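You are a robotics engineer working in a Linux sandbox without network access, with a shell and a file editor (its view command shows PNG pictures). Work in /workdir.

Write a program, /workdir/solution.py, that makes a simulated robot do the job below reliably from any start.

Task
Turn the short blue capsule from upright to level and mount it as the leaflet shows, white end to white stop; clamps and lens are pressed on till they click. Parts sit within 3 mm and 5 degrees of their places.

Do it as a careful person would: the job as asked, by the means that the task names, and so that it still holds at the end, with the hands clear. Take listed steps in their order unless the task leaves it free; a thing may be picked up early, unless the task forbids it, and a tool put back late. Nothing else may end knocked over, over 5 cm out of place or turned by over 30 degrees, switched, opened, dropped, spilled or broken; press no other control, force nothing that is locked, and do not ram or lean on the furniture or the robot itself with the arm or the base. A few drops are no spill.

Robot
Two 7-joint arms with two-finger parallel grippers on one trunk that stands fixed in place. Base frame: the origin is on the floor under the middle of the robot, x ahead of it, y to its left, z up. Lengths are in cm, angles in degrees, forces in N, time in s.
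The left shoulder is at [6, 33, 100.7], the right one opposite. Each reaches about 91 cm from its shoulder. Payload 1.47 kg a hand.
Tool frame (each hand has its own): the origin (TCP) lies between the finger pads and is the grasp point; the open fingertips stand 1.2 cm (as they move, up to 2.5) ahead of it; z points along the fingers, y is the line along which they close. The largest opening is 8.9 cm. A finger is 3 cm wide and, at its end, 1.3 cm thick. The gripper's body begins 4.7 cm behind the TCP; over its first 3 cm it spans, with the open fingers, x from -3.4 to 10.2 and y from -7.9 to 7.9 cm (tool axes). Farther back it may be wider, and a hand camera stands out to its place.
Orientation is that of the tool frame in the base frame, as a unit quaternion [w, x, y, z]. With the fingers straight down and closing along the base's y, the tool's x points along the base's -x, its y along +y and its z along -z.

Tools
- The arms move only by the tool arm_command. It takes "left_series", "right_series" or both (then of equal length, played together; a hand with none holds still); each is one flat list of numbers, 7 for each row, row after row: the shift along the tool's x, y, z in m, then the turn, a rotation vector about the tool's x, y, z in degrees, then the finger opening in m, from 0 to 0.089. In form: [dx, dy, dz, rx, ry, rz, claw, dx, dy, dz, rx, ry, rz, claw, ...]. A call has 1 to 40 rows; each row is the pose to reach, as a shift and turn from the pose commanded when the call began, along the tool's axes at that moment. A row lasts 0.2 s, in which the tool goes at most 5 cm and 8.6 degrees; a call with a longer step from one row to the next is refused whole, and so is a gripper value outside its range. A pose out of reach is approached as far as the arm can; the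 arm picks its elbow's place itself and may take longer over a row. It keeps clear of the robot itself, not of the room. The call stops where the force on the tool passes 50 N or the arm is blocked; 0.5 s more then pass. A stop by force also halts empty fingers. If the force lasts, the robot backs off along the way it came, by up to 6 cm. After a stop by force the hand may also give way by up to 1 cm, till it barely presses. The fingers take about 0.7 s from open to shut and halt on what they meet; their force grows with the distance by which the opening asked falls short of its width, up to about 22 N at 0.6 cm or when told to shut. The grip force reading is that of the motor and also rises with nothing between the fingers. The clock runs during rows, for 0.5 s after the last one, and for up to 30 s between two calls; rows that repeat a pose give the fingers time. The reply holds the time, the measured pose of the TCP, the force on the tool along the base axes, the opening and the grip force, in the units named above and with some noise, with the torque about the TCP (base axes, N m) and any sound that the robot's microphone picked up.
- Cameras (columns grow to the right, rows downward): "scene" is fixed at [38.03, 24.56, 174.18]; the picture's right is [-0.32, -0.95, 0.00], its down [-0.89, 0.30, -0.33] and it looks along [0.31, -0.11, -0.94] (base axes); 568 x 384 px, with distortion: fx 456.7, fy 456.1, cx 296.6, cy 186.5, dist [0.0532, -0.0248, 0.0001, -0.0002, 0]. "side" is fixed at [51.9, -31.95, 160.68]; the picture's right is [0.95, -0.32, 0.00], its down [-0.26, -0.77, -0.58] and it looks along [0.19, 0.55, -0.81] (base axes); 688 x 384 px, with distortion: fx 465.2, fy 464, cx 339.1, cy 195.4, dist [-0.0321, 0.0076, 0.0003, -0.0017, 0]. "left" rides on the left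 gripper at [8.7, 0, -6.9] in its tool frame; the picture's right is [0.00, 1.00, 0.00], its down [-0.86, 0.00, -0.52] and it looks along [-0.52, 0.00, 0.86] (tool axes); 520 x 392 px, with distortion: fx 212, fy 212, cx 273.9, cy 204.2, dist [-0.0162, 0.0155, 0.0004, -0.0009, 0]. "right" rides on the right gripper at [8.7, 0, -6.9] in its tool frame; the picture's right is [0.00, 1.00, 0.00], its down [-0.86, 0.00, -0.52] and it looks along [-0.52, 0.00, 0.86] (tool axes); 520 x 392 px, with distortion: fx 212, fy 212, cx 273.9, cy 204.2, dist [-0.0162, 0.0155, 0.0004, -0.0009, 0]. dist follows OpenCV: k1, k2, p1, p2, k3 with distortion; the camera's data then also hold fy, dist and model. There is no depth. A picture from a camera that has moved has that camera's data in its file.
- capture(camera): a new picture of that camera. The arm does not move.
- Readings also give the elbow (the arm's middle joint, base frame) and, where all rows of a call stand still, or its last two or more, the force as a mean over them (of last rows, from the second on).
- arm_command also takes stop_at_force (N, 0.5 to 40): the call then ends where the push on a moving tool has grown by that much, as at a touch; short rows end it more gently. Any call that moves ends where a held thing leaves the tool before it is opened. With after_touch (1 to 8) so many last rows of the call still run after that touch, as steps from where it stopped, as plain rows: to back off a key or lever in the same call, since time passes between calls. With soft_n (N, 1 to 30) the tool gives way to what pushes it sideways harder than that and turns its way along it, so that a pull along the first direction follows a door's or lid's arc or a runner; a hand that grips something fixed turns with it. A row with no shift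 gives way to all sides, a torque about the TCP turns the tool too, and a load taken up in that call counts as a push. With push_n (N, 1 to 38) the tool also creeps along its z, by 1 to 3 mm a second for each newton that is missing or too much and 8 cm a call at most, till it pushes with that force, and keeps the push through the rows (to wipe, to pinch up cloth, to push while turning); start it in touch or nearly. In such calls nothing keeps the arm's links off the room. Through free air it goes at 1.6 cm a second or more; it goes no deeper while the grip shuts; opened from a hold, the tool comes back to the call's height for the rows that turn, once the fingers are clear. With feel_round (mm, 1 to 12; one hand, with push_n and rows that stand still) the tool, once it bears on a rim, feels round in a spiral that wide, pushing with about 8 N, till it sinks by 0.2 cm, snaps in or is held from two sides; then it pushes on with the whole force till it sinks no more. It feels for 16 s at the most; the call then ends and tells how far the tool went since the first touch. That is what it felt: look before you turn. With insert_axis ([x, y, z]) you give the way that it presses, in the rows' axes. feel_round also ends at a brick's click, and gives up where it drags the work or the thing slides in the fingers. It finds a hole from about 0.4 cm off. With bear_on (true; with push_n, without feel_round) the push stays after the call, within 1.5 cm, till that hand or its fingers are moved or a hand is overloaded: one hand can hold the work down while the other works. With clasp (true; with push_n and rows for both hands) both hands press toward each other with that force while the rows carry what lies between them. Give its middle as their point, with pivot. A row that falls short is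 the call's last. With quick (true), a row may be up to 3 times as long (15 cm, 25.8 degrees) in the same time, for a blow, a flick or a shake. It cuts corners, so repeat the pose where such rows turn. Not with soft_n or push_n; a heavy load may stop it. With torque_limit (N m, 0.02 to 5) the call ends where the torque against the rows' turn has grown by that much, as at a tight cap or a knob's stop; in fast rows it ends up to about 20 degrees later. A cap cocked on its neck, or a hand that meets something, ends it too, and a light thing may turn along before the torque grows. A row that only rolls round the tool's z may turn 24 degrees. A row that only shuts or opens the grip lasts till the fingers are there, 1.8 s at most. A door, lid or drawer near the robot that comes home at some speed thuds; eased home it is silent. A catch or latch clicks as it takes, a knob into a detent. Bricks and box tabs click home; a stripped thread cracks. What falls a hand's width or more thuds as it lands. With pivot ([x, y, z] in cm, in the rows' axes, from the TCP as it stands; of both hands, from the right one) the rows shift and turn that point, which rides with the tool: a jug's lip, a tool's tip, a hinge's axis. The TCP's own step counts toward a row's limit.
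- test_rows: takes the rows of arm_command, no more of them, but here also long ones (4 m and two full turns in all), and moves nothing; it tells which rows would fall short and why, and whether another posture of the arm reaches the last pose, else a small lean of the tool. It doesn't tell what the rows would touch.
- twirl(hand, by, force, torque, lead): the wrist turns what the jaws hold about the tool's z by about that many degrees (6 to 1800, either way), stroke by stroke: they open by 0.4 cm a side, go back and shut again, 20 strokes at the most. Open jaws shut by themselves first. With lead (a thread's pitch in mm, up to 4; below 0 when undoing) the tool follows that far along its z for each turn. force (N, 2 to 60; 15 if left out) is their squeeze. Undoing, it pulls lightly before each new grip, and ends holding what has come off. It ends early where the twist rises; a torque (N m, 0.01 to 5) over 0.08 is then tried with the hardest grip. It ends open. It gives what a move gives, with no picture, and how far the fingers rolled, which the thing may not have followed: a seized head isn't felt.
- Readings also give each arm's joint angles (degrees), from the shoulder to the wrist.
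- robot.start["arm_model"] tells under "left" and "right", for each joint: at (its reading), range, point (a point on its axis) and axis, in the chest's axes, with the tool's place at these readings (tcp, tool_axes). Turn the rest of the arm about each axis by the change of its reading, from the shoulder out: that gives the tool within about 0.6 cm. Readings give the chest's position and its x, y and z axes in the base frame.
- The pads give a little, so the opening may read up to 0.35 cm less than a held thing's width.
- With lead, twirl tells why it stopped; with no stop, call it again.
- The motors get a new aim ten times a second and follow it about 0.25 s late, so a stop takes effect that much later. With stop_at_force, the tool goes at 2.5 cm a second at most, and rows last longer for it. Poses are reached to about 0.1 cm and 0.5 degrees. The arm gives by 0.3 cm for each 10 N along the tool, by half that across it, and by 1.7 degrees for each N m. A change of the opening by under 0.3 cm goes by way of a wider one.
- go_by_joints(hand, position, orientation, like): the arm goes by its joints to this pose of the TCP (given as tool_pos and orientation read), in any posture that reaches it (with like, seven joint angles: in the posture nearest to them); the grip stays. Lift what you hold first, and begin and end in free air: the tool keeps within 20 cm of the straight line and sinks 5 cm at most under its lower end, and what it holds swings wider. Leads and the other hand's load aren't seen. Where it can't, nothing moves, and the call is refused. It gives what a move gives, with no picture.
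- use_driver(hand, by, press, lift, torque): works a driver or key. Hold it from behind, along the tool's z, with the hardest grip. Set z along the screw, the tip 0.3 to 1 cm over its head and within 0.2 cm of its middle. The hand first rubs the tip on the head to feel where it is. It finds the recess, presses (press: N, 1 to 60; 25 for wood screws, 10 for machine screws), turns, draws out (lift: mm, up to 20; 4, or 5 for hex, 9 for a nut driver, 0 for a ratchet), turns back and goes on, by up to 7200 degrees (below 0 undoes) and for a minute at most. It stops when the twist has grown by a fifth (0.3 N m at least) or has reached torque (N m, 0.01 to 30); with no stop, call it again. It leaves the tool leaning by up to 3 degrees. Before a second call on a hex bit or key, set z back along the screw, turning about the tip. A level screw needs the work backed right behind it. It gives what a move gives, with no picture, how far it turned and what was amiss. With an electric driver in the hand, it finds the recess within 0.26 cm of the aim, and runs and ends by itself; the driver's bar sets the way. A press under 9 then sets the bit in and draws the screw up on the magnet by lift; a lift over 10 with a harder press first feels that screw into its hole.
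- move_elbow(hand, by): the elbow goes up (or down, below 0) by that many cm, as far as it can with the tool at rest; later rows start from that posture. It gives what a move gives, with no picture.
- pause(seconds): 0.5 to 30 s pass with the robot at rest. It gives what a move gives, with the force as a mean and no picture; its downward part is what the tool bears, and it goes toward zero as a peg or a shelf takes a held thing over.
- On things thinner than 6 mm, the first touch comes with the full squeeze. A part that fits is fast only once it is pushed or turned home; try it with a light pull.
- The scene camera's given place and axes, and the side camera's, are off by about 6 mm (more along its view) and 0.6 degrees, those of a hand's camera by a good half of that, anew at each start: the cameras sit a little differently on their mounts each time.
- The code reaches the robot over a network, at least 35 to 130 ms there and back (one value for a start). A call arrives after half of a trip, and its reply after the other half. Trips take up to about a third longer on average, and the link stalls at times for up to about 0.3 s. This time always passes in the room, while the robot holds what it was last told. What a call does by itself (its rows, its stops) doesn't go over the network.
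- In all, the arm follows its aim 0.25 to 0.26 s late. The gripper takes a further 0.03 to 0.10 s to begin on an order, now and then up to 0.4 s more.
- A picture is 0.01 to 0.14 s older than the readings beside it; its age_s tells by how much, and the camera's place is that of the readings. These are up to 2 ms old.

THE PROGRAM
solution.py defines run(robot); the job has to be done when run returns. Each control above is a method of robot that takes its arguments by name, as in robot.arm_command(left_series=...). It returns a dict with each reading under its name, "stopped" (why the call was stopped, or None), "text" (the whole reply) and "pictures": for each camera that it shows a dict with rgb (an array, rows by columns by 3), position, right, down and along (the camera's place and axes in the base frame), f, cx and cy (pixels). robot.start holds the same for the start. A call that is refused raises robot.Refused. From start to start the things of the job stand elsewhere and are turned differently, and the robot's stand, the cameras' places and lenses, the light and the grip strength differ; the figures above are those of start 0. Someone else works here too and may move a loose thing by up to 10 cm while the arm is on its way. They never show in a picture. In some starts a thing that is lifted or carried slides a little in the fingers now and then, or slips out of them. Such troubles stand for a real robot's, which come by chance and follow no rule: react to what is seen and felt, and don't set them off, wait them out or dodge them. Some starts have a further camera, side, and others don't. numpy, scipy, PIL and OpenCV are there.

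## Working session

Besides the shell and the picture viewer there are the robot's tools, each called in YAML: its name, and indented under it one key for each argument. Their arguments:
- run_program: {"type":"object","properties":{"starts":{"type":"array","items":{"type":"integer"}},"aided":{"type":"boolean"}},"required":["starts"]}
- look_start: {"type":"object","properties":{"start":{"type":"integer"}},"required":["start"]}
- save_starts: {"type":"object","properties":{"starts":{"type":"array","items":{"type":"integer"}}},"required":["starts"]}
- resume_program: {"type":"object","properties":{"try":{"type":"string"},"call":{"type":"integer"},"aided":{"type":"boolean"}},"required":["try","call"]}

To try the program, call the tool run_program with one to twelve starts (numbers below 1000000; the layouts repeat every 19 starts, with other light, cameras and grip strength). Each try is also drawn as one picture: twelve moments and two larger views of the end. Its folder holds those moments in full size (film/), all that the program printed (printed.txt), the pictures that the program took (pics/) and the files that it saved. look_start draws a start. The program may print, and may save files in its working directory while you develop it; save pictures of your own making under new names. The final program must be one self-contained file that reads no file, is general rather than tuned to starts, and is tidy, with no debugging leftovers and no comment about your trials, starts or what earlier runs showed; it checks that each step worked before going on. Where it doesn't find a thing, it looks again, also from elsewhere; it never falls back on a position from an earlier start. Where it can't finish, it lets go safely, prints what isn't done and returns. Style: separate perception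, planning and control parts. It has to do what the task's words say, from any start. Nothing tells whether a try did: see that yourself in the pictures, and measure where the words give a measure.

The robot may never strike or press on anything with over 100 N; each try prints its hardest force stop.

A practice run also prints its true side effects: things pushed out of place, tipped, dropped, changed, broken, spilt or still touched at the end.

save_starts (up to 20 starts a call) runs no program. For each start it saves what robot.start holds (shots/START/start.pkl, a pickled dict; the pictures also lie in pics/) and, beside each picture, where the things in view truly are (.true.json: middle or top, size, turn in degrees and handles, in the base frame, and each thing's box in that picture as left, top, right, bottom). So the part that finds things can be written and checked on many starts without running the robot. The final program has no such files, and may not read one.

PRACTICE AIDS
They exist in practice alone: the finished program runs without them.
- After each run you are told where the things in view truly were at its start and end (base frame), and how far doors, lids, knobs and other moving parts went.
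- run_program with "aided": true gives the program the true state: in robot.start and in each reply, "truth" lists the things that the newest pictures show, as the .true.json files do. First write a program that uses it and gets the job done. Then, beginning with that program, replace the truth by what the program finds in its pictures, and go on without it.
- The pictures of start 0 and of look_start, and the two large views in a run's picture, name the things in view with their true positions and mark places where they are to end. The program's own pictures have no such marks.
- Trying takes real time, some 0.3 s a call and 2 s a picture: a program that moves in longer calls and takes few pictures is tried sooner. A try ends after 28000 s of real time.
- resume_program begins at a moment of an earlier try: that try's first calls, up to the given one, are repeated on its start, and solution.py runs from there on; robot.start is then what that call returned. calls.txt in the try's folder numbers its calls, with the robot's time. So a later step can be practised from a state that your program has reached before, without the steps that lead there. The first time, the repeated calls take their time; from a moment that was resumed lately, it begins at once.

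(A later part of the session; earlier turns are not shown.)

run_program:
  starts: [211,112,113,114,115,116,117,118,130,131,132,133]

```text
start 211: the program ran to its end; ended at 315 s after 164 calls; force stops 0; side effects: none; picture: runs/034_start211/film.png
truly, at the start (base frame, cm): capsule bracket middle [63.2, 2.2, 76.6], turned 81.0 degrees; short blue capsule middle [61.8, -14.0, 82.5], turned -166.0 degrees; black strap clamp middle [62.7, 36.6, 77.5], turned -85.0 degrees; black strap clamp middle [56.4, 29.6, 77.5], turned -95.0 degrees; orange lens middle [60.6, 21.7, 75.1], turned -4.0 degrees
truly, at the end (base frame, cm): capsule bracket middle [63.1, 2.1, 76.6], turned 81.0 degrees; short blue capsule middle [63.1, 2.1, 78.5], turned 81.0 degrees; black strap clamp middle [62.4, -2.4, 78.4], turned -99.0 degrees; black strap clamp middle [63.9, 6.7, 78.4], turned 81.0 degrees; orange lens middle [63.1, 2.1, 81.5], turned 118.0 degrees
Done: capsule, both clamps and lens are mounted.

start 112: the program ran to its end; ended at 370 s after 193 calls; force stops 0; side effects: none; picture: runs/034_start112/film.png
truly, at the start (base frame, cm): capsule bracket middle [70.8, -2.8, 76.6], turned -64.0 degrees; short blue capsule middle [54.7, -11.9, 82.5], turned -153.0 degrees; black strap clamp middle [61.1, 20.5, 77.5], turned -69.0 degrees; black strap clamp middle [73.4, 25.3, 77.5], turned -70.0 degrees; orange lens middle [56.1, 4.7, 75.1], turned 107.0 degrees
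truly, at the end (base frame, cm): capsule bracket middle [71.0, -2.7, 76.6], turned -64.0 degrees; short blue capsule middle [71.0, -2.6, 78.5], turned -64.0 degrees; black strap clamp middle [68.9, 1.4, 78.4], turned 116.0 degrees; black strap clamp middle [73.0, -6.8, 78.4], turned -64.0 degrees; orange lens middle [71.0, -2.6, 81.5], turned 93.0 degrees
Done: capsule, both clamps and lens are mounted.

start 113: the program ran to its end; ended at 345 s after 181 calls; force stops 0; side effects: none; picture: runs/034_start113/film.png
truly, at the start (base frame, cm): capsule bracket middle [69.2, 0.5, 76.6], turned 43.0 degrees; short blue capsule middle [60.8, -29.2, 82.5], turned -146.0 degrees; black strap clamp middle [61.3, 27.8, 77.5], turned -86.0 degrees; black strap clamp middle [74.5, 18.4, 77.5], turned -50.0 degrees; orange lens middle [67.8, 20.5, 75.1], turned 1.0 degrees
truly, at the end (base frame, cm): capsule bracket middle [69.3, 0.6, 76.6], turned 43.0 degrees; short blue capsule middle [69.2, 0.5, 78.5], turned 43.0 degrees; black strap clamp middle [72.6, 3.7, 78.4], turned -137.0 degrees; black strap clamp middle [65.9, -2.6, 78.4], turned 43.0 degrees; orange lens middle [69.2, 0.5, 81.5], turned 43.0 degrees
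Done: capsule, both clamps and lens are mounted.

start 114: the program ran to its end; ended at 303 s after 167 calls; force stops 0; side effects: none; picture: runs/034_start114/film.png
truly, at the start (base frame, cm): capsule bracket middle [71.2, 9.5, 76.6], turned 128.0 degrees; short blue capsule middle [60.4, -7.0, 82.5], turned -173.0 degrees; black strap clamp middle [66.9, 38.8, 77.5], turned -77.0 degrees; black strap clamp middle [63.8, 25.6, 77.5], turned -88.0 degrees; orange lens middle [68.0, 46.0, 75.1], turned -35.0 degrees
truly, at the end (base frame, cm): capsule bracket middle [71.4, 9.3, 76.6], turned 128.0 degrees; short blue capsule middle [71.4, 9.3, 78.5], turned 128.0 degrees; black strap clamp middle [74.2, 5.7, 78.4], turned 128.0 degrees; black strap clamp middle [68.5, 13.0, 78.4], turned 128.0 degrees; orange lens middle [71.4, 9.3, 81.5], turned -71.0 degrees
Done: capsule, both clamps and lens are mounted.

start 115: the program ran to its end; ended at 609 s after 317 calls; force stops 0; side effects: none; picture: runs/034_start115/film.png
truly, at the start (base frame, cm): capsule bracket middle [69.3, -12.3, 76.6], turned 156.0 degrees; short blue capsule middle [71.8, -38.5, 82.5], turned 174.0 degrees; black strap clamp middle [64.6, 20.5, 77.5], turned -126.0 degrees; black strap clamp middle [64.8, 5.7, 77.5], turned -111.0 degrees; orange lens middle [75.3, 18.4, 75.1], turned 23.0 degrees
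truly, at the end (base frame, cm): capsule bracket middle [69.4, -12.4, 76.6], turned 156.0 degrees; short blue capsule middle [69.3, -12.3, 78.5], turned 156.0 degrees; black strap clamp middle [65.2, -10.5, 78.4], turned -24.0 degrees; black strap clamp middle [73.6, -14.3, 78.4], turned 156.0 degrees; orange lens middle [69.3, -12.3, 81.5], turned 3.0 degrees
Trouble: the capsule slipped out of the fingers.
Trouble: the capsule slipped out of the fingers.
Trouble: the capsule slipped out of the fingers.
Done: capsule, both clamps and lens are mounted.

start 116: the program ran to its end; ended at 362 s after 186 calls; force stops 0; side effects: none; picture: runs/034_start116/film.png
truly, at the start (base frame, cm): capsule bracket middle [63.2, 2.2, 76.6], turned 81.0 degrees; short blue capsule middle [61.8, -14.0, 82.5], turned -166.0 degrees; black strap clamp middle [62.7, 36.6, 77.5], turned -85.0 degrees; black strap clamp middle [56.4, 29.6, 77.5], turned -95.0 degrees; orange lens middle [60.6, 21.7, 75.1], turned -4.0 degrees
truly, at the end (base frame, cm): capsule bracket middle [63.1, 1.9, 76.6], turned 80.0 degrees; short blue capsule middle [63.1, 1.9, 78.5], turned 80.0 degrees; black strap clamp middle [63.9, 6.5, 78.4], turned -100.0 degrees; black strap clamp middle [62.3, -2.6, 78.4], turned -100.0 degrees; orange lens middle [63.1, 1.9, 81.5], turned 14.0 degrees
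Trouble: the lens is no longer where it was.
Done: capsule, both clamps and lens are mounted.

start 117: the program ran to its end; ended at 464 s after 240 calls; force stops 0; side effects: none; picture: runs/034_start117/film.png
truly, at the start (base frame, cm): capsule bracket middle [71.6, -10.0, 76.6], turned 31.0 degrees; short blue capsule middle [55.1, -27.5, 82.5], turned 178.0 degrees; black strap clamp middle [67.7, 31.4, 77.5], turned -112.0 degrees; black strap clamp middle [62.0, 15.3, 77.5], turned -49.0 degrees; orange lens middle [71.7, 4.1, 75.1], turned -178.0 degrees
truly, at the end (base frame, cm): capsule bracket middle [71.5, -9.9, 76.6], turned 32.0 degrees; short blue capsule middle [71.5, -9.9, 78.5], turned 32.0 degrees; black strap clamp middle [75.4, -7.4, 78.4], turned -148.0 degrees; black strap clamp middle [67.6, -12.3, 78.4], turned 32.0 degrees; orange lens middle [71.5, -9.9, 81.5], turned -156.0 degrees
Done: capsule, both clamps and lens are mounted.

start 118: the program ran to its end; ended at 279 s after 157 calls; force stops 0; side effects: none; picture: runs/034_start118/film.png
truly, at the start (base frame, cm): capsule bracket middle [67.5, -8.0, 76.6], turned -101.0 degrees; short blue capsule middle [62.5, -39.1, 82.5], turned -168.0 degrees; black strap clamp middle [64.5, 18.0, 77.5], turned -117.0 degrees; black strap clamp middle [67.4, 6.4, 77.5], turned -97.0 degrees; orange lens middle [67.4, 25.2, 75.1], turned 38.0 degrees
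truly, at the end (base frame, cm): capsule bracket middle [67.5, -8.0, 76.6], turned -100.0 degrees; short blue capsule middle [67.5, -7.9, 78.5], turned -100.0 degrees; black strap clamp middle [66.7, -12.5, 78.4], turned -100.0 degrees; black strap clamp middle [68.4, -3.4, 78.4], turned -100.0 degrees; orange lens middle [67.5, -7.9, 81.5], turned 24.0 degrees
Done: capsule, both clamps and lens are mounted.

start 130: the program ran to its end; ended at 293 s after 159 calls; force stops 0; side effects: none; picture: runs/034_start130/film.png
truly, at the start (base frame, cm): capsule bracket middle [63.2, -5.0, 76.6], turned -143.0 degrees; short blue capsule middle [54.6, -24.9, 82.5], turned -170.0 degrees; black strap clamp middle [74.9, 18.5, 77.5], turned -69.0 degrees; black strap clamp middle [61.0, 10.8, 77.5], turned -82.0 degrees; orange lens middle [69.5, -19.0, 75.1], turned -3.0 degrees
truly, at the end (base frame, cm): capsule bracket middle [63.5, -4.9, 76.6], turned -143.0 degrees; short blue capsule middle [63.5, -5.0, 78.5], turned -143.0 degrees; black strap clamp middle [67.2, -2.2, 78.4], turned 37.0 degrees; black strap clamp middle [59.8, -7.7, 78.4], turned 37.0 degrees; orange lens middle [63.5, -5.0, 81.5], turned 10.0 degrees
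Done: capsule, both clamps and lens are mounted.

start 131: the program ran to its end; ended at 367 s after 193 calls; force stops 0; side effects: none; picture: runs/034_start131/film.png
truly, at the start (base frame, cm): capsule bracket middle [70.8, -2.8, 76.6], turned -64.0 degrees; short blue capsule middle [54.7, -11.9, 82.5], turned -153.0 degrees; black strap clamp middle [61.1, 20.5, 77.5], turned -69.0 degrees; black strap clamp middle [73.4, 25.3, 77.5], turned -70.0 degrees; orange lens middle [56.1, 4.7, 75.1], turned 107.0 degrees
truly, at the end (base frame, cm): capsule bracket middle [70.8, -2.8, 76.6], turned -63.0 degrees; short blue capsule middle [70.7, -2.7, 78.5], turned -63.0 degrees; black strap clamp middle [72.8, -6.9, 78.4], turned 117.0 degrees; black strap clamp middle [68.7, 1.3, 78.4], turned -63.0 degrees; orange lens middle [70.7, -2.7, 81.5], turned 82.0 degrees
Done: capsule, both clamps and lens are mounted.

start 132: the program ran to its end; ended at 333 s after 182 calls; force stops 0; side effects: none; picture: runs/034_start132/film.png
truly, at the start (base frame, cm): capsule bracket middle [69.2, 0.5, 76.6], turned 43.0 degrees; short blue capsule middle [60.8, -29.2, 82.5], turned -146.0 degrees; black strap clamp middle [61.3, 27.8, 77.5], turned -86.0 degrees; black strap clamp middle [74.5, 18.4, 77.5], turned -50.0 degrees; orange lens middle [67.8, 20.5, 75.1], turned 1.0 degrees
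truly, at the end (base frame, cm): capsule bracket middle [69.4, 0.6, 76.6], turned 43.0 degrees; short blue capsule middle [69.3, 0.6, 78.5], turned 43.0 degrees; black strap clamp middle [72.7, 3.8, 78.4], turned -137.0 degrees; black strap clamp middle [66.0, -2.5, 78.4], turned 43.0 degrees; orange lens middle [69.3, 0.6, 81.5], turned -34.0 degrees
Done: capsule, both clamps and lens are mounted.

start 133: the program ran to its end; ended at 458 s after 241 calls; force stops 0; side effects: none; picture: runs/034_start133/film.png
truly, at the start (base frame, cm): capsule bracket middle [71.2, 9.4, 76.6], turned 128.0 degrees; short blue capsule middle [60.4, -7.0, 82.5], turned -173.0 degrees; black strap clamp middle [66.9, 38.8, 77.5], turned -77.0 degrees; black strap clamp middle [63.8, 25.6, 77.5], turned -88.0 degrees; orange lens middle [68.0, 46.0, 75.1], turned -35.0 degrees
truly, at the end (base frame, cm): capsule bracket middle [71.4, 9.4, 76.6], turned 128.0 degrees; short blue capsule middle [71.5, 9.3, 78.5], turned 128.0 degrees; black strap clamp middle [68.6, 13.0, 78.4], turned 127.0 degrees; black strap clamp middle [74.2, 5.7, 78.4], turned 128.0 degrees; orange lens middle [71.5, 9.3, 81.5], turned -84.0 degrees
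Trouble: the capsule slipped out of the fingers.
Done: capsule, both clamps and lens are mounted.
```

```bash
cd /workdir/runs; for s in 115 133; do echo "### $s"; grep -E -B9 "Trouble" 034_start$s/log.txt | sed -E 's/ +/ /g; s/stopped (in row ([0-9]+))?.*left the tool.*/LEFT/' | cut -c1-170; grep ROUTE 034_start$s/log.txt | grep capsule | sed -E 's/ q=\[[^]]*\]//g'; done; grep -E -B8 -A14 "Trouble" 034_start116/log.txt | grep -v goj | cut -c1-150
```

```text
### 115
 #34 t=82.5 r rows5 {'stop_at_force': 9} at [ 71.03 -38.53 84.69] e[-0.17 -0.07 0.04] F[ 0.5 0.1 -1.4] w5.61 
 #35 t=85.5 r rows12 at [ 71.12 -38.46 93.74] e[-0.08 0. 0. ] F[-0.5 -0.1 -1.3] w5.61 
 look 8 right 0.0s 
 grip capsule d [-0.12 -0. 0.11 -0.02 0.51 0.02] 0.87 0.4s
 #37 t=89.1 r goj at [ 71.46 -28.03 90. ] e[ 0.02 -0.04 -0.05] F[ 0.3 1. -1.6] w5.61 q[ 12 24 -12 115 -40 2 -68] 
 #38 t=91.5 r goj at [ 70.38 -19.3 88.14] e[0.07 0.05 0.22] F[-0.7 0.2 0.1] w5.61 q[ 20 26 -8 108 -47 18 12] 
 #39 t=92.7 r goj at [ 70.2 -18.69 87.74] e[ 1.56 -6.7 0.01] F[ 0. 0.7 -0.2] w0.0 q[ 19 27 -6 108 -48 19 18] LEFT
 #40 t=94.1 r rows1 at [ 70.3 -18.86 87.8 ] e[ 0.1 -0.17 0.06] F[-0.02 0.02 0.08] w8.89 
 #41 t=95.0 r rows1 at [ 70.3 -18.86 87.8 ] e[ 0.1 -0.17 0.06] F[ 0.02 -0.01 -0.19] w8.89 
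>> Trouble: the capsule slipped out of the fingers.
--
 look 16 right 0.0s 
 refine capsule [ 86.19 -36.49 76.22] d [-0.13 0.03 0. 0.01] 0.88 
 #70 t=158.4 r rows9 {'stop_at_force': 6} at [ 85.22 -37.4 77.1 ] e[0.15 0.05 0.08] F[0.4 0.4 0.6] w8.89 
 #71 t=160.1 r rows1 at [ 85.22 -37.4 77.13] e[0.15 0.05 0.11] F[0.02 0.05 0.27] w5.6 
== mount
 #72 t=161.8 r rows5 {'stop_at_force': 9} at [ 85. -37.48 78.64] e[-0.07 -0.03 0.12] F[ 0.2 0.3 -1.3] w5.6 
 #73 t=164.0 r rows12 at [ 85.23 -37.48 84.56] e[ 0.16 -0.03 -3.04] F[-0.5 -0.8 1.5] w0.03 LEFT
 #74 t=165.4 r rows1 at [ 85.21 -37.51 84.47] e[-0.02 -0.03 -0.09] F[ 0.18 -0.1 -0.01] w8.89 
 #75 t=166.2 r rows1 at [ 85.21 -37.51 84.47] e[-0.02 -0.03 -0.09] F[-0.08 0.08 0.3 ] w8.89 
>> Trouble: the capsule slipped out of the fingers.
--
 #108 t=225.8 r goj at [ 78.33 -22.77 85.25] e[ 0.03 -0.07 0.01] F[ 0. 0.5 -1.9] w5.6 q[ 6 45 4 77 -12 39 11] 
 #109 t=228.2 r goj at [ 69.34 -12.32 87.46] e[ 0.02 -0.02 0.01] F[ 0.8 -0.6 -2.5] w5.6 q[ 24 30 0 101 -57 34 93] 
 #110 t=229.5 r rows3 at [ 69.34 -12.31 87.44] e[ 0.02 -0.01 -0.01] F[-0.24 0.03 -1.13] w5.6 
 #111 t=231.4 r rows6 at [ 64.89 -22.46 87.35] e[ 0.08 -0.13 -0.11] F[-1. 0.4 -1.8] w5.6 
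 look 26 right 0.0s 
 grip capsule d [ 0.05 -0.03 -0.12 0.1 0.32 -0. ] 0.90 0.2s
 #113 t=234.2 r rows6 at [ 69.3 -12.12 87.39] e[-0.02 0.18 -0.06] F[-0.4 0. 0. ] w0.02 LEFT
 #114 t=235.6 r rows1 at [ 69.3 -12.13 87.39] e[ 0. -0.01 0. ] F[-0.03 -0.02 -0.14] w8.86 
 #115 t=236.4 r rows1 at [ 69.3 -12.13 87.38] e[ 0. -0.01 -0.01] F[ 0.11 0.11 -0.01] w8.86 
>> Trouble: the capsule slipped out of the fingers.
ROUTE capsule right g33 c=0.3 at [ 71.99 -38.62  82.48] up[1. 0. 0.] -> right g33 c=0.3 at [ 69.32 -12.3   78.08] up[0. 0. 1.] SEAT 2.2s
ROUTE capsule right g34 c=0.5 at [ 86.07 -36.41  76.22] up[0. 0. 1.] -> right g34 c=0.3 at [ 69.32 -12.3   78.08] up[0. 0. 1.] SEAT 1.7s
ROUTE capsule right g35 c=0.9 at [ 85.85 -36.51  76.22] up[-0.  0.  1.] -> right g35 c=0.3 at [ 69.32 -12.3   78.08] up[0. 0. 1.] SEAT 1.4s
ROUTE capsule right g157 c=0.2 at [ 69.58 -11.46  79.7 ] up[-0.1  0.8 -0.5] -> right g157 c=0.3 at [ 60.03 -32.65  82.48] up[1. 0. 0.] DOWN 3.4s
ROUTE capsule right g21 c=0.6 at [ 59.9  -32.6   82.48] up[1. 0. 0.] -> right g21 c=0.0 at [ 69.24 -12.35  78.08] up[0. 0. 1.] SEAT 2.2s
### 133
 look 8 left 1.0s 
 refine capsule [60.56 -6.9 82.48] d [ 0. 0.16 -0.01 -0. ] 0.91 
 #35 t=85.0 l rows9 {'stop_at_force': 6} at [59.67 -6.97 82.95] e[ 0.01 0.03 -0.05] F[-0.1 -0.2 0.8] w8.88 
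 #36 t=86.9 l rows1 at [59.66 -7. 82.99] e[-0. -0. -0.01] F[ 0.14 0.12 -0.02] w5.61 
== mount
 #37 t=88.3 l rows4 {'stop_at_force': 9} at [59.68 -7.02 84.42] e[ 0.02 -0.02 -0.08] F[ 0. -0.1 -0.2] w5.61 
 #38 t=91.4 l rows11 at [59.66 -6.87 93.67] e[-0. 0.13 0.22] F[0.6 0. 0.7] w0.0 LEFT
 #39 t=92.8 l rows1 at [59.65 -6.89 93.64] e[-0.01 -0.02 -0.03] F[-0.04 -0.07 -0.01] w8.86 
 #40 t=93.7 l rows1 at [59.65 -6.89 93.65] e[-0.01 -0.02 -0.02] F[-0.08 0.25 -0.17] w8.86 
>> Trouble: the capsule slipped out of the fingers.
ROUTE capsule left g30 c=0.5 at [60.51 -6.99 82.48] up[1. 0. 0.] -> left g30 c=0.1 at [71.32  9.24 78.08] up[0. 0. 1.] SEAT 2.0s
ROUTE capsule left g21 c=0.8 at [60.43 -6.78 82.48] up[ 1. -0.  0.] -> left g21 c=0.0 at [71.15  9.48 78.08] up[0. 0. 1.] SEAT 2.3s
   #131 t=251.9 l rows11 {'stop_at_force': 6} at [59.47 21.96 82.99] e[-0.03  0.12  0.01] F[-1.   0.1 -0.5] w4.55   
  look 32 left 0.0s 
    refine lens [60.55 21.68 74.  ] d [-0.15  0.18  0.   -0.  ] 1.00 
   #133 t=254.5 l rows8 {'stop_at_force': 6} at [59.97 21.86 80.09] e[ 0.13 -0.01  0.07] F[-0.7  0.1 -0.1] w4.55   
  look 33 left 0.0s 
    refine lens [60.55 21.68 74.  ] d [-0.  0.  0.  0.] 0.00 
    search lens 0.00 None  0.0s
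    search lens 0.00 None  0.0s
>> Trouble: the lens is no longer where it was.
   #135 t=257.2 l rows9  at [58.81 22.13 85.86] e[-0.03 -0.01 -0.07] F[0.7 0.2 0.2] w4.55   
   #136 t=258.3 l rows3  at [58.91 22.26 87.14] e[ 0.07  0.12 -0.03] F[-0.3  0.1 -0.2] w4.55   
== track_down
== overview
  look 34 scene 0.0s 
  look 35 side 0.0s 
    search lens 1.00 [52.86 17.03 76.2 ]  0.2s
    search lens 0.00 None  0.1s
== examine
   #143 t=269.9 l rows3  at [53.5  23.46 90.07] e[0.05 0.05 0.13] F[-0.07  0.02  0.02] w4.55   
```

```bash
cd /workdir/dev; ls; cat build.sh; cat mk.sh; wc -l p*.py
```

```text
appendix.py
armmodel.txt
bak1
bak2
bak3
base.py
br.pkl
build.sh
ca.pkl
drop.py
e.py
e1.py
e2.py
e3.py
e4.py
e5.py
e6.py
e7.py
e8.py
e9.py
ed.py
ev.py
fit_cap.py
fit_fingers.py
k0.py
kin0.py
lib.py
mk.sh
mont.py
n0.txt
n1.txt
n2.txt
n3.txt
o1.txt
o2.txt
old
ov.sh
p00_head.py
p10_solid.py
p15_parts.py
p20_view.py
p30_scene.py
p40_arm.py
p45_plan.py
p47_route.py
p50_rig.py
p55_skills.py
p60_job.py
sfit.py
sh.py
shp.py
t.py
t1.py
t2.py
t3.py
t4.py
t5.py
t6.py
tfall.py
tgrip.py
tnear.py
tplan.py
tslide.py
tsurv.py
tsurv2.py
x1.py
x2.py
x3.py
#!/bin/bash
cd /workdir/dev
python - "$1" <<'P'
import glob,sys
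s="\n\n\n".join(open(f).read().strip("\n") for f in sorted(glob.glob('p[0-9][0-9]_*.py')))+"\n"
if sys.argv[1]!='final': s+=open('appendix.py').read()
open('../solution.py','w').write(s); compile(s,'s','exec'); print(len(s.split('\n')),'lines')
P
#!/bin/bash
# build with a test tail
cd /workdir/dev; ./build.sh >/dev/null; cat $1 >> ../solution.py
   128 p00_head.py
   136 p10_solid.py
   297 p15_parts.py
   356 p20_view.py
   269 p30_scene.py
    99 p40_arm.py
   245 p45_plan.py
   102 p47_route.py
    97 p50_rig.py
   414 p55_skills.py
   111 p60_job.py
  2254 total
```

```bash
cd /workdir/dev; cat p00_head.py p10_solid.py p15_parts.py
```

```text
"""Lay the capsule in its bracket, press both clamps on, then the lens.

Lengths are in cm, angles in degrees, forces in N. A pose is a 4 x 4 matrix.
The parts of this file: geometry, models, perception, planning, control, the job.
"""
import collections
import functools
import itertools
import re
from dataclasses import dataclass, field, replace

import cv2
import numpy as np
from scipy import ndimage
from scipy.spatial import ConvexHull
from scipy.spatial.transform import Rotation

HANDS = ("right", "left")
BENCH = 74.0                                # height of the bench top
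WORK_AREA = ((49.0, 94.0), (-52.0, 52.0))   # where loose parts are looked for
WIDE_OPEN = 8.9


def other_hand(hand):
    return HANDS[1 - HANDS.index(hand)]


class Trouble(Exception):
    """A step did not work out; the job may try it again."""


class Lost(Trouble):
    """A thing does not show from anywhere."""


class Moved(Trouble):
    """A thing stands elsewhere than a step was planned for."""


# ======================================================================
# Geometry
# ======================================================================

def pose(position=(0, 0, 0), axes=None):
    """One pose, or rows of them for rows of positions."""
    result = np.tile(np.eye(4), np.shape(position)[:-1] + (1, 1))
    result[..., :3, 3] = position
    if axes is not None:
        result[..., :3, :3] = axes
    return result


def shift(x=0.0, y=0.0, z=0.0):
    return pose((x, y, z))


def rotations(axis, radians):
    """Rotation matrices about the named axis, for an array of angles."""
    k = "xyz".index(axis)
    i, j = (k + 1) % 3, (k + 2) % 3
    result = np.zeros(np.shape(radians) + (3, 3))
    result[..., k, k] = 1
    result[..., i, i] = result[..., j, j] = np.cos(radians)
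    result[..., j, i] = np.sin(radians)
    result[..., i, j] = -result[..., j, i]
    return result


def turn(axis, degrees):
    return pose(axes=rotations(axis, np.radians(degrees)))


def inverse(p):
    return pose(-p[:3, :3].T @ p[:3, 3], p[:3, :3].T)


def apply(p, points):
    return np.asarray(points) @ p[:3, :3].T + p[:3, 3]


def from_twist(twist):
    """The pose of six numbers: a shift, then a rotation vector in degrees. Also for rows."""
    twist = np.asarray(twist, float)
    return pose(twist[..., :3], Rotation.from_rotvec(twist[..., 3:], degrees=True).as_matrix())


def to_twist(p):
    return np.r_[p[:3, 3], Rotation.from_matrix(p[:3, :3]).as_rotvec(degrees=True)]


def about(point, motion):
    """A motion that turns round the origin, made to turn round a point instead."""
    return pose(point) @ motion @ pose(-point)


def gap(a, b):
    """Distance and angle between two poses."""
    twist = to_twist(inverse(a) @ b)
    return np.linalg.norm(twist[:3]), np.linalg.norm(twist[3:])


def near(a, b, distance, angle):
    return all(np.less(gap(a, b), (distance, angle)))


def unit(vectors):
    return vectors / np.maximum(np.linalg.norm(vectors, axis=-1, keepdims=True), 1e-9)


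def ramp(values, low, high):
    return np.clip((values - low) / (high - low), 0, 1)


def grid(*axes):
    return np.array(list(itertools.product(*axes)), float)


def prism(axis, span, profile):
    """The corners of a profile drawn out over span along the axis with that index."""
    return np.array([np.insert(np.array(p, float), axis, end) for end in span for p in profile])


def lathe(profile, sides=24):
    """The corners of a body turned about z; the profile lists (radius, z)."""
    angles = np.arange(sides) * 2 * np.pi / sides
    return np.array([(r * np.cos(a), r * np.sin(a), z) for r, z in profile for a in angles])


# ======================================================================
# Models: solids and shapes
# ======================================================================

PLAIN, DARK, BLUE, ORANGE = LOOKS = range(4)


class Solid:
    """A convex body of one colour."""

    def __init__(self, corners, look=PLAIN, smooth=False):
        self.corners, self.look, self.smooth = np.asarray(corners, float), look, smooth
        self.hull = ConvexHull(self.corners)
        planes = np.unique(self.hull.equations.round(4), axis=0)
        self.normals, self.offsets = planes[:, :3], -planes[:, 3]
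        self.centre = (self.corners.min(0) + self.corners.max(0)) / 2
        self.half_size = self.corners.max(0) - self.centre
        self.radius = np.linalg.norm(self.corners - self.centre, axis=1).max()

    def moved(self, p):
        return Solid(apply(p, self.corners), self.look, self.smooth)

    def edges(self):
        """For each edge: its ends, the normals of its faces, whether it is sharp, the look."""
        normals = self.hull.equations[:, :3]
        for face, others in enumerate(self.hull.neighbors):
            for k, other in enumerate(others):
                bend = normals[face] @ normals[other]
                if other > face and bend < 0.99995:
                    a, b = self.corners[np.delete(self.hull.simplices[face], k)]
                    sharp = bend < 0.8 and not self.smooth
                    yield a, b, normals[face], normals[other], sharp, self.look

    def surface(self, spacing):
        """Points spread evenly over the surface, with their normals."""
        faces = self.corners[self.hull.simplices]
        areas = np.linalg.norm(np.cross(*(faces[:, 1:] - faces[:, :1]).swapaxes(0, 1)), axis=1) / 2
        count = max(40, int(areas.sum() / spacing ** 2))
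        picks = np.searchsorted(np.cumsum(areas), (np.arange(count) + 0.5) / count * areas.sum())
        mix = np.random.default_rng(0).dirichlet((1, 1, 1), count)
        return np.einsum("nk,nkj->nj", mix, faces[picks]), self.hull.equations[picks, :3]

    def entries(self, eye, rays):
        """How far along each of these rays from eye the solid begins, for rays that meet it."""
        gaps = self.normals @ eye - self.offsets
        rates = np.maximum(-rays @ self.normals[gaps > 0].T, 1e-3)
        return (gaps[gaps > 0] / rates).max(1, initial=0.0)

    def hides(self, points, eye, margin):
        """Which points lie behind this solid, grown by margin, as seen from eye."""
        rays = eye - points
        along = np.clip(((self.centre - points) * rays).sum(1) / (rays ** 2).sum(1), 0, 1)
        miss = np.linalg.norm(points + along[:, None] * rays - self.centre, axis=1)
        close = np.flatnonzero(miss < self.radius + margin)
        rate = rays[close] @ self.normals.T
        rate[np.abs(rate) < 1e-9] = 1e-9
        reach = (self.offsets + margin - points[close] @ self.normals.T) / rate
        enter = np.where(rate < 0, reach, 0.0).max(1, initial=0.0)
        leave = np.where(rate > 0, reach, 1.0).min(1, initial=1.0)
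        hidden = np.zeros(len(points), bool)
        hidden[close] = leave > enter
        return hidden


class Shape:
    """A thing made of solids, with points sampled along its edges and over its faces.

    The anchor is a point well inside its main colour; grain is the size of its details.
    """

    def __init__(self, solids, look=DARK, anchor=(0, 0, 0), grain=0.6):
        self.solids, self.look, self.anchor, self.grain = solids, look, np.array(anchor), grain
        self.corners = np.concatenate([solid.corners for solid in solids])
        self.centre = (self.corners.min(0) + self.corners.max(0)) / 2
        edges = [edge for solid in solids for edge in solid.edges()]
        counts = [max(1, int(np.linalg.norm(b - a) / grain * 3)) for a, b, *_ in edges]
        part = np.concatenate([(np.arange(n) + 0.5) / n for n in counts])[:, None]
        a, b, self.n1, self.n2, self.sharp, self.edge_looks = (
            np.repeat(np.array(column), counts, axis=0) for column in zip(*edges))
        self.points, self.tangents = a + part * (b - a), unit(b - a)
        faces = [solid.surface(grain) for solid in solids]
        self.skin, self.skin_normals = (np.concatenate(column) for column in zip(*faces))
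        self.skin_looks = np.repeat([s.look for s in solids], [len(f[0]) for f in faces])
        self.probes = functools.lru_cache(maxsize=None)(self.probes_from)

    def hides(self, points, eye, margin):
        return np.any([solid.hides(points, eye, margin) for solid in self.solids], axis=0)

    def contains(self, points):
        inside = np.zeros(points.shape[:-1], bool)
        for solid in self.solids:
            close = (np.abs(points - solid.centre) < solid.half_size).all(-1)
            inside[close] |= (points[close] @ solid.normals.T < solid.offsets).all(1)
        return inside

    def behind(self, points, eye, margin=0.0):
        """Which lines of sight through these points meet the shape, before or after them."""
        return self.hides(eye + (points - eye) * 4, eye, margin)

    def edges_from(self, eye):
        """Indices of the edge points that show from eye, and which of them are outline."""
        rays = unit(eye - self.points)
        facing1, facing2 = (self.n1 * rays).sum(1), (self.n2 * rays).sum(1)
        outline = facing1 * facing2 < 0
        shown = np.flatnonzero(outline | self.sharp & (np.minimum(facing1, facing2) > 0.15))
        shown = shown[~self.hides(self.points[shown], eye, -0.02)]
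        return shown, outline[shown]

    def outward(self, indices, eye):
        """Directions across both these edges and the line of sight, away from their solids."""
        across = unit(np.cross(self.tangents[indices], eye - self.points[indices]))
        side = (across * (self.n1[indices] + self.n2[indices])).sum(1, keepdims=True)
        return np.where(side < 0, -across, across)

    def resting(self, turned):
        """The pose of the shape, turned so, on the plane z = 0 and centred over its origin."""
        x, y, _ = apply(turned, self.centre)
        return shift(-x, -y, -apply(turned, self.corners)[:, 2].min()) @ turned

    def probes_from(self, azimuth, elevation, distance):
        """Groups of (look, points) to test a picture at; look None is the surroundings."""
        eye = self.centre + rotations("z", azimuth) @ rotations("y", -elevation)[:, 0] * distance
        shown = (self.skin_normals * unit(eye - self.skin)).sum(1) > 0.25
        shown[shown] = ~self.hides(self.skin[shown], eye, -0.02)
        groups = [(look, self.skin[shown & (self.skin_looks == look)]) for look in LOOKS]
        edges, outline = self.edges_from(eye)
        around = self.points[edges[outline]] + self.outward(edges[outline], eye) * self.grain
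        groups.append((None, around[~self.behind(around, eye, self.grain * 0.6)]))
        return [(look, points[::len(points) // 100 + 1].astype(np.float32))
                for look, points in groups if len(points) > 3]


def mirrored(corners, look, xs=(1,), ys=(1,)):
    return [Solid(corners * (x, y, 1), look) for x in xs for y in ys]


# ======================================================================
# Models: the things of the job and the hand
# ======================================================================

BOTH = (1, -1)
DOWN = turn("y", 180)       # fingers straight down, closing along y
PLATE = (10.44, 5.45, 0.8)  # of the bracket: half its length, half its width, its thickness
CAMERA = pose((8.72, 0, -6.88)) @ turn("y", -31.16) @ turn("z", 90)     # in the tool frame


def bracket_solids():
    """Origin under the middle of the plate; x points to the white stop."""
    length, width, top = PLATE
    stop = prism(1, (-1.6, 1.6), [(8.6, top), (9.4, top), (9.4, 5.2), (8.88, 5.2), (8.6, 4.77)])
    cheek = prism(0, (3.8, 5.4), [(2.84, top), (3.44, top), (3.44, 4.08), (3.22, 4.4),
                                  (3.06, 4.4), (2.84, 4.08)])
    lug = prism(1, (3.0, 4.2), [(0.85, top), (1.23, top), (1.23, 2.45), (1.1, 2.45), (0.85, 2.15)])
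    solids = [Solid(stop), Solid(stop * (-1, 1, 1), DARK),
              Solid(grid((-length, length), (-width, width), (top - 0.03, top)))]
    solids += mirrored(grid((3.8, 5.4), (-2.84, 2.84), (top, 1.85)), DARK, BOTH)
    solids += mirrored(cheek, DARK, BOTH, BOTH)
    for side in BOTH:
        solids += mirrored(lug * (side, 1, 1) + (4.6, 0, 0), DARK, BOTH, BOTH)
    return solids


def capsule_solids():
    """Origin in the middle of the body; x points to the white end, z along the stud."""
    angles = np.arange(32) * np.pi / 16
    circle = np.c_[np.cos(angles), np.sin(angles)]
    section = np.sign(circle) * np.abs(circle) ** 0.75 * (2.77, 2.22)
    rings = [(5.9, 1, 1), (6.9, 0.98, 0.97), (7.3, 0.955, 0.915), (7.9, 0.86, 0.81),
             (8.3, 0.73, 0.7), (8.48, 0.48, 0.36)]     # x, and how much y and z shrink there

    def piece(rings, look):
        return Solid([(x, *(p * scale)) for x, *scale in rings for p in section], look, True)

    return [piece(rings[:2], PLAIN), piece(rings[1:], BLUE),
            piece([(-x, *scale) for x, *scale in rings] + rings[:1], BLUE),
            Solid(lathe([(1.18, 2.1), (1.18, 2.34)]), DARK),
            Solid(lathe([(0.53, 2.34), (0.53, 2.89), (0.35, 3.02)], 16), ORANGE, smooth=True)]


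def clamp_solids():
    """Origin between the feet; y runs from leg to leg, z up to the grip block."""
    thick = (-0.8, 0.8)
    shoulder = prism(0, thick, [(3.52, 3.7), (3.92, 3.7), (3.92, 4.87), (3.43, 5.7),
                                (2.62, 5.98), (2.1, 5.98), (2.1, 5.46)])
    return (mirrored(grid((-0.78, 0.78), (-1.39, 1.39), (5.98, 7.08)), DARK)
            + mirrored(grid(thick, (-2.1, 2.1), (5.46, 5.98)), DARK)
            + mirrored(grid(thick, (3.52, 3.92), (0, 3.7)), DARK, ys=BOTH)
            + mirrored(shoulder, DARK, ys=BOTH))


def lens_solids():
    """Origin in the middle of the open end; z points to the dome."""
    profile = [(1.1, 0), (1.1, 1.42), (1.0, 1.8), (0.7, 2.08), (0.35, 2.2)]
    return [Solid(lathe(profile, 32), ORANGE, smooth=True)]


def leaflet_solids():
    """Origin in the middle of the lower edge; z runs up the sheet, y through it to the back."""
    return [Solid(grid((-21, 21), (0, 0.3), (0, 30.5)))]


def fingertip(opening):
    """How far the fingertips stand ahead of the TCP; they swing on links 5.5 cm long."""
    return np.sqrt(5.5 ** 2 - (opening / 2 - 0.9) ** 2) - 3.0


@functools.lru_cache(maxsize=None)
def finger_shape(opening):
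    """The two fingers in the tool frame, as the hand's camera sees them."""
    y, z = opening / 2, fingertip(opening) + 0.07
    pad = prism(1, (y, y + 0.2), [(side * x, z - back) for side in BOTH
                                  for x, back in ((1.46, 3.9), (1.46, 0.25), (1.3, 0.09))])
    plate = grid((-1.42, 1.42), (y + 0.2, y + 0.84), (z - 3.9, z))
    rib = grid((-0.77, 0.77), (y + 0.84, y + 1.42), (z - 4.6, z - 1.08))
    return Shape([s for corners in (pad, plate, rib) for s in mirrored(corners, DARK, ys=BOTH)])


@functools.lru_cache(maxsize=None)
def palm_shape(opening):
    """The links and the body behind the fingers, as far as they hide things from the camera."""
    y, z = opening / 2, fingertip(opening)
    links = prism(0, (-1.7, 1.7), [(y, z - 3.4), (y + 1.5, z - 3.1), (y + 3.8, z - 6.4),
                                   (y + 3.8, -8), (max(y - 1.2, 0.1), -8)])
    body = Solid(grid((-3.6, 3.6), (-6, 6), (-9, -4.7)), DARK)
    return Shape(mirrored(links, DARK, ys=BOTH) + [body], grain=5)


@functools.lru_cache(maxsize=None)
def hand_balls(opening):
    """The hand as balls (x, y, z, radius) in the tool frame: the fingers, and all the rest."""
    y, z = opening / 2, fingertip(opening)
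    fingers = grid((-1.2, -0.4, 0.4, 1.2), (y + 0.3, y + 0.6), z - 0.3 - 0.8 * np.arange(5), [0.4])
    ribs = grid((-0.4, 0.4), [y + 1.0], z - 1.5 - 0.9 * np.arange(3), [0.55])
    links = [(0, y + 1.3, z - 5.2, 1.9), (0, y + 2.0, z - 7.2, 2.1), (0, 2.6, -8.7, 4.1),
             (0, 2.6, -12, 4.3), (-4, 1, -10, 2.8)]
    camera = [(9.2, 0, -7.8, 2.8), (6, 0, -10, 2)]
    wrist = [(0, 0, -z, 5.3) for z in (16, 20, 24, 27)]
    fingers = np.r_[fingers, ribs]
    return (np.r_[fingers, fingers * (1, -1, 1, 1)],
            np.r_[links, np.multiply(links, (1, -1, 1, 1)), camera, wrist])


@dataclass(eq=False)
class Grasp:
    tool: np.ndarray    # the tool's pose in the frame of the part
    width: float        # of the part between the pads
    opening: float      # on the way in and out
    cost: float


@dataclass(eq=False)
class Kind:
    """What is known about one kind of thing."""
    name: str
    shape: Shape
    stand: np.ndarray                               # how it rests on the bench as laid out
    yaws: range                                     # the turns of that to look for
    rests: list = field(default_factory=list)       # how it is set down for a new grasp
    falls: list = field(default_factory=list)       # how else it can come to lie
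    symmetries: list = field(default_factory=lambda: [np.eye(4)])
    grasps: list = field(default_factory=list)      # to mount it with
    rescues: list = field(default_factory=list)     # to pick it up with after a fall
    pinches: list = field(default_factory=list)     # (point, direction, width) of opposite faces
    seats: list = field(default_factory=list)       # in the frame of the bracket
    hover: float = 0.0                              # it is free of its seat from this height on
    entry: float = 0.0                              # and in its guides below this one
    touch: float = 4.0                              # the force to feel for the seat with
    clicks: bool = False
    white_end: bool = False                         # its first solid marks one end

    def turns(self, rest, step):
        """A rest, turned about the vertical in steps till it looks the same again."""
        period = 360 // len(self.symmetries) if abs(rest[2, 2]) > 0.9 else 360
        return [turn("z", yaw) @ rest for yaw in range(0, period, step)]

    def attitudes(self, step):
        """All the ways that it can lie on the bench, turned in steps."""
        return [turned for rest in self.rests + self.falls for turned in self.turns(rest, step)]


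def capsule_grasps():
    for lean, x, flip in itertools.product(range(-40, 61, 10), (0, 0.8, -0.8), (180, 0)):
        camera_low = lean if flip else -lean
        if camera_low <= 10:
            depth = 0.5 + min(abs(lean), 30) / 55
            tool = shift(x) @ turn("y", lean) @ DOWN @ turn("z", flip) @ shift(z=-depth)
            cost = (lean / 40) ** 2 + abs(x) / 2 + max(camera_low, 0) / 20
            yield Grasp(tool, 5.6, WIDE_OPEN, cost)


def clamp_grasps():
    """Deep across both legs, where it can slide a little and stay held; or by the block."""
    for lean in (0, 10, -10, 20, -20, 30, -30, 45):
        depth = (1.3 - 1.5 * np.sin(np.radians(abs(lean)))) / np.cos(np.radians(lean))
        tool = shift(z=3.6) @ turn("y", lean) @ DOWN @ shift(z=depth - fingertip(7.8))
        yield Grasp(tool, 7.8, WIDE_OPEN, (lean / 25) ** 2 + (lean < -10))
    for lean in (0, 10, -10, 20, -20):
        height = 6.1 + 0.8 * np.tan(np.radians(abs(lean)))
        tool = shift(z=height) @ turn("y", lean) @ DOWN @ shift(z=-fingertip(2.8))
        yield Grasp(tool, 2.8, 5.2, 8 + (lean / 20) ** 2)


def lens_grasps():
    for lean in (0, 10, -10, 20, -20, 30, 40):
        aside = lean / 45
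        height = 0.35 + (1.5 - abs(aside)) * np.sin(np.radians(abs(lean)))
        tool = shift(z=height) @ turn("y", lean) @ DOWN @ shift(aside, 0, -fingertip(2.2))
        yield Grasp(tool, 2.2, 4.6, (lean / 25) ** 2 + (lean < -10))


def capsule_rescues():
    """Across the body however it is rolled, and beside the stud where that is in the way."""
    body = capsule_solids()[0].corners
    for roll, lean, flip in itertools.product(range(0, 360, 20), (-25, 0, 20, 35, 50), (0, 180)):
        width = np.ptp(apply(turn("x", -roll), body)[:, 1])
        x = 3.0 if abs(np.sin(np.radians(roll))) > 0.75 else 0.0
        tool = shift(x) @ turn("x", roll) @ turn("y", lean) @ DOWN @ turn("z", flip)
        yield Grasp(tool @ shift(z=1.1 - fingertip(width)), width, WIDE_OPEN, 1 + (lean / 50) ** 2)


def lying_grasps(width, opening, floor, middle, beyond, leans):
    """Across y, for a part that lies on the plane x = -floor.

    Middle is the z to hold it at; fingers that come along z reach beyond that.
    """
    for lean, margin, flip in itertools.product(leans, (0.25, 0.6), (0, 180)):
        along = np.cos(np.radians(lean))
        tips = shift(margin - floor + 1.45 * abs(along), 0, middle - beyond * max(along, 0))
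        tool = tips @ turn("y", lean) @ DOWN @ turn("z", flip) @ shift(z=-fingertip(width))
        yield Grasp(tool, width, opening, 4 * margin)


def clamp_rescues():
    """Across both legs or the block; or across the strap, at the block, a shoulder or a foot."""
    yield from lying_grasps(7.8, WIDE_OPEN, 0.8, 3.6, 1.6, (35, 45, 55, 90, 125, 135, 150))
    yield from lying_grasps(2.8, 5.2, 0.8, 7.6, 0, (90,))
    for y, z, leans in ((0, 6.3, (0, 45)), (3.2, 5.1, (0, 30, 55, 90)), (3.7, 1.2, (90, 135, 180))):
        for lean, flip in itertools.product(leans, (90, -90)):
            tool = shift(0, y, z) @ turn("x", -lean) @ DOWN @ turn("z", flip)
            yield Grasp(tool @ shift(z=1.0 - fingertip(1.6)), 1.6, 4.0, 1.5)


@functools.lru_cache(maxsize=None)
def plucks(kind, down):
    """Narrow grasps from above for tight spots, the surest first; down is in the part's frame."""
    grasps = []
    for point, across, width in kind.pinches:
        slope, opening = np.dot(across, down), min(width + 1.2, WIDE_OPEN)
        ahead = unit(down - slope * np.array(across))
        frame = pose(point, np.c_[np.cross(across, ahead), across, ahead])
        fingers = np.r_[hand_balls(opening)[0], hand_balls(width)[0]][:, :3]
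        for lean, aside, depth in grid(range(-60, 61, 20), (0, 0.9, -0.9), (0.9, 0.55, 0.15)):
            tool = frame @ turn("y", lean) @ shift(aside, 0, depth - fingertip(width))
            cost = (lean / 40) ** 2 + abs(aside) + 3 * abs(slope) + 0.5 / depth + 1 / width
            if abs(slope) < 0.6 and not kind.shape.contains(apply(tool, fingers)).any():
                grasps += [Grasp(tool @ flip, width, opening, cost) for flip in spins(180)]
    return sorted(grasps, key=lambda grasp: grasp.cost)


def spins(step):
    return [turn("z", angle) for angle in range(0, 360, step)]


def capsule_kind():
    shape = Shape(capsule_solids(), BLUE, (-4, 0, 0))
    upright, level = shape.resting(turn("y", -90)), shape.resting(np.eye(4))
    pinches = [((x, 0, 0), across, np.ptp(shape.solids[0].corners @ across)) for x in (0, 3, -3)
               for across in rotations("x", np.radians(range(0, 180, 20)))[:, 1]]
    return Kind("capsule", shape, upright, range(0, 360, 12), rests=[level, upright],
                falls=[shape.resting(turn("x", roll)) for roll in (141, -141, 90, -90)],
                grasps=list(capsule_grasps()), rescues=list(capsule_rescues()), pinches=pinches,
                seats=[shift(z=4.08)], hover=4.0, entry=0.6, white_end=True)


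def clamp_kind():
    shape = Shape(clamp_solids(), DARK, (0, 0, 6.4), 0.5)
    x, y, z = np.eye(3)
    pinches = [((0, 0, 0.7), y, 7.8), ((0, 0, 2.5), y, 7.8), ((0, 0, 4.2), y, 7.8),
               ((0, 0, 6.6), y, 2.8), ((0, 0, 6.27), z, 1.6), ((0, 0, 6.3), x, 1.6)]
    for side, height in grid(BOTH, (0.6, 2.2)):
        pinches += [((0, 3.72 * side, height), y, 0.4), ((0, 3.72 * side, 2 * height), x, 1.6)]
    return Kind("clamp", shape, np.eye(4), range(0, 180, 9), rests=[np.eye(4)],
                falls=[shape.resting(t) for t in (turn("y", -90), turn("x", 90), turn("x", 180))],
                symmetries=spins(180), grasps=list(clamp_grasps()), rescues=list(clamp_rescues()),
                pinches=pinches, seats=[shift(4.6 * end, 0, 0.85) for end in BOTH],
                hover=4.3, entry=0.8, clicks=True)


def lens_kind():
    shape = Shape(lens_solids(), ORANGE, (0, 0, 1.1), 0.5)
    rescues = lying_grasps(2.2, 4.2, 1.1, 0.9, 0.6, (40, 50, 60, 90, 135))
    pinches = [((0, 0, 1), across, 2.2) for across in [(0, 0, 1)] + [s[1, :3] for s in spins(30)[:6]]]
    return Kind("lens", shape, np.eye(4), range(1), rests=[np.eye(4)],
                falls=[shape.resting(turn("y", angle)) for angle in (-90, 180)],
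                symmetries=spins(20), grasps=list(lens_grasps()), rescues=list(rescues),
                pinches=pinches, seats=[shift(z=6.42)], hover=1.4, entry=0.3, touch=2.0, clicks=True)


LEAFLET = Kind("leaflet", Shape(leaflet_solids(), None, grain=3), turn("x", -30),
               range(-132, -46, 3))
BRACKET = Kind("bracket", Shape(bracket_solids(), DARK, (4.6, 0, 1.8)), np.eye(4),
               range(0, 360, 8), white_end=True)
CAPSULE, CLAMP, LENS = capsule_kind(), clamp_kind(), lens_kind()


@dataclass(eq=False)
class Thing:
    kind: Kind
    pose: np.ndarray = None     # in the base frame; None while it is held or its place unknown
    seen_close: bool = False    # whether a hand's camera gave that pose
    seat: np.ndarray = None     # where it sits on the bracket, once it does

    def forget(self):
        self.pose, self.seen_close = None, False

    @property
    def middle(self):
        return apply(self.pose, self.kind.shape.centre)

    @property
    def fallen(self):
        """Whether it lies otherwise than it is laid out or set down."""
        return not any(np.allclose(self.pose[2], (shift(z=BENCH) @ rest)[2], atol=0.05)
                       for rest in self.kind.rests)

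    def nearest(self, p):
        """Of the poses in which the thing looks the same, the one that is turned most like p."""
        if self.kind is LENS:
            x, y = self.pose[:3, :2].T @ p[:3, 0]
            return self.pose @ turn("z", np.degrees(np.arctan2(y, x)))
        return min((self.pose @ s for s in self.kind.symmetries), key=lambda q: gap(q, p)[1])
```

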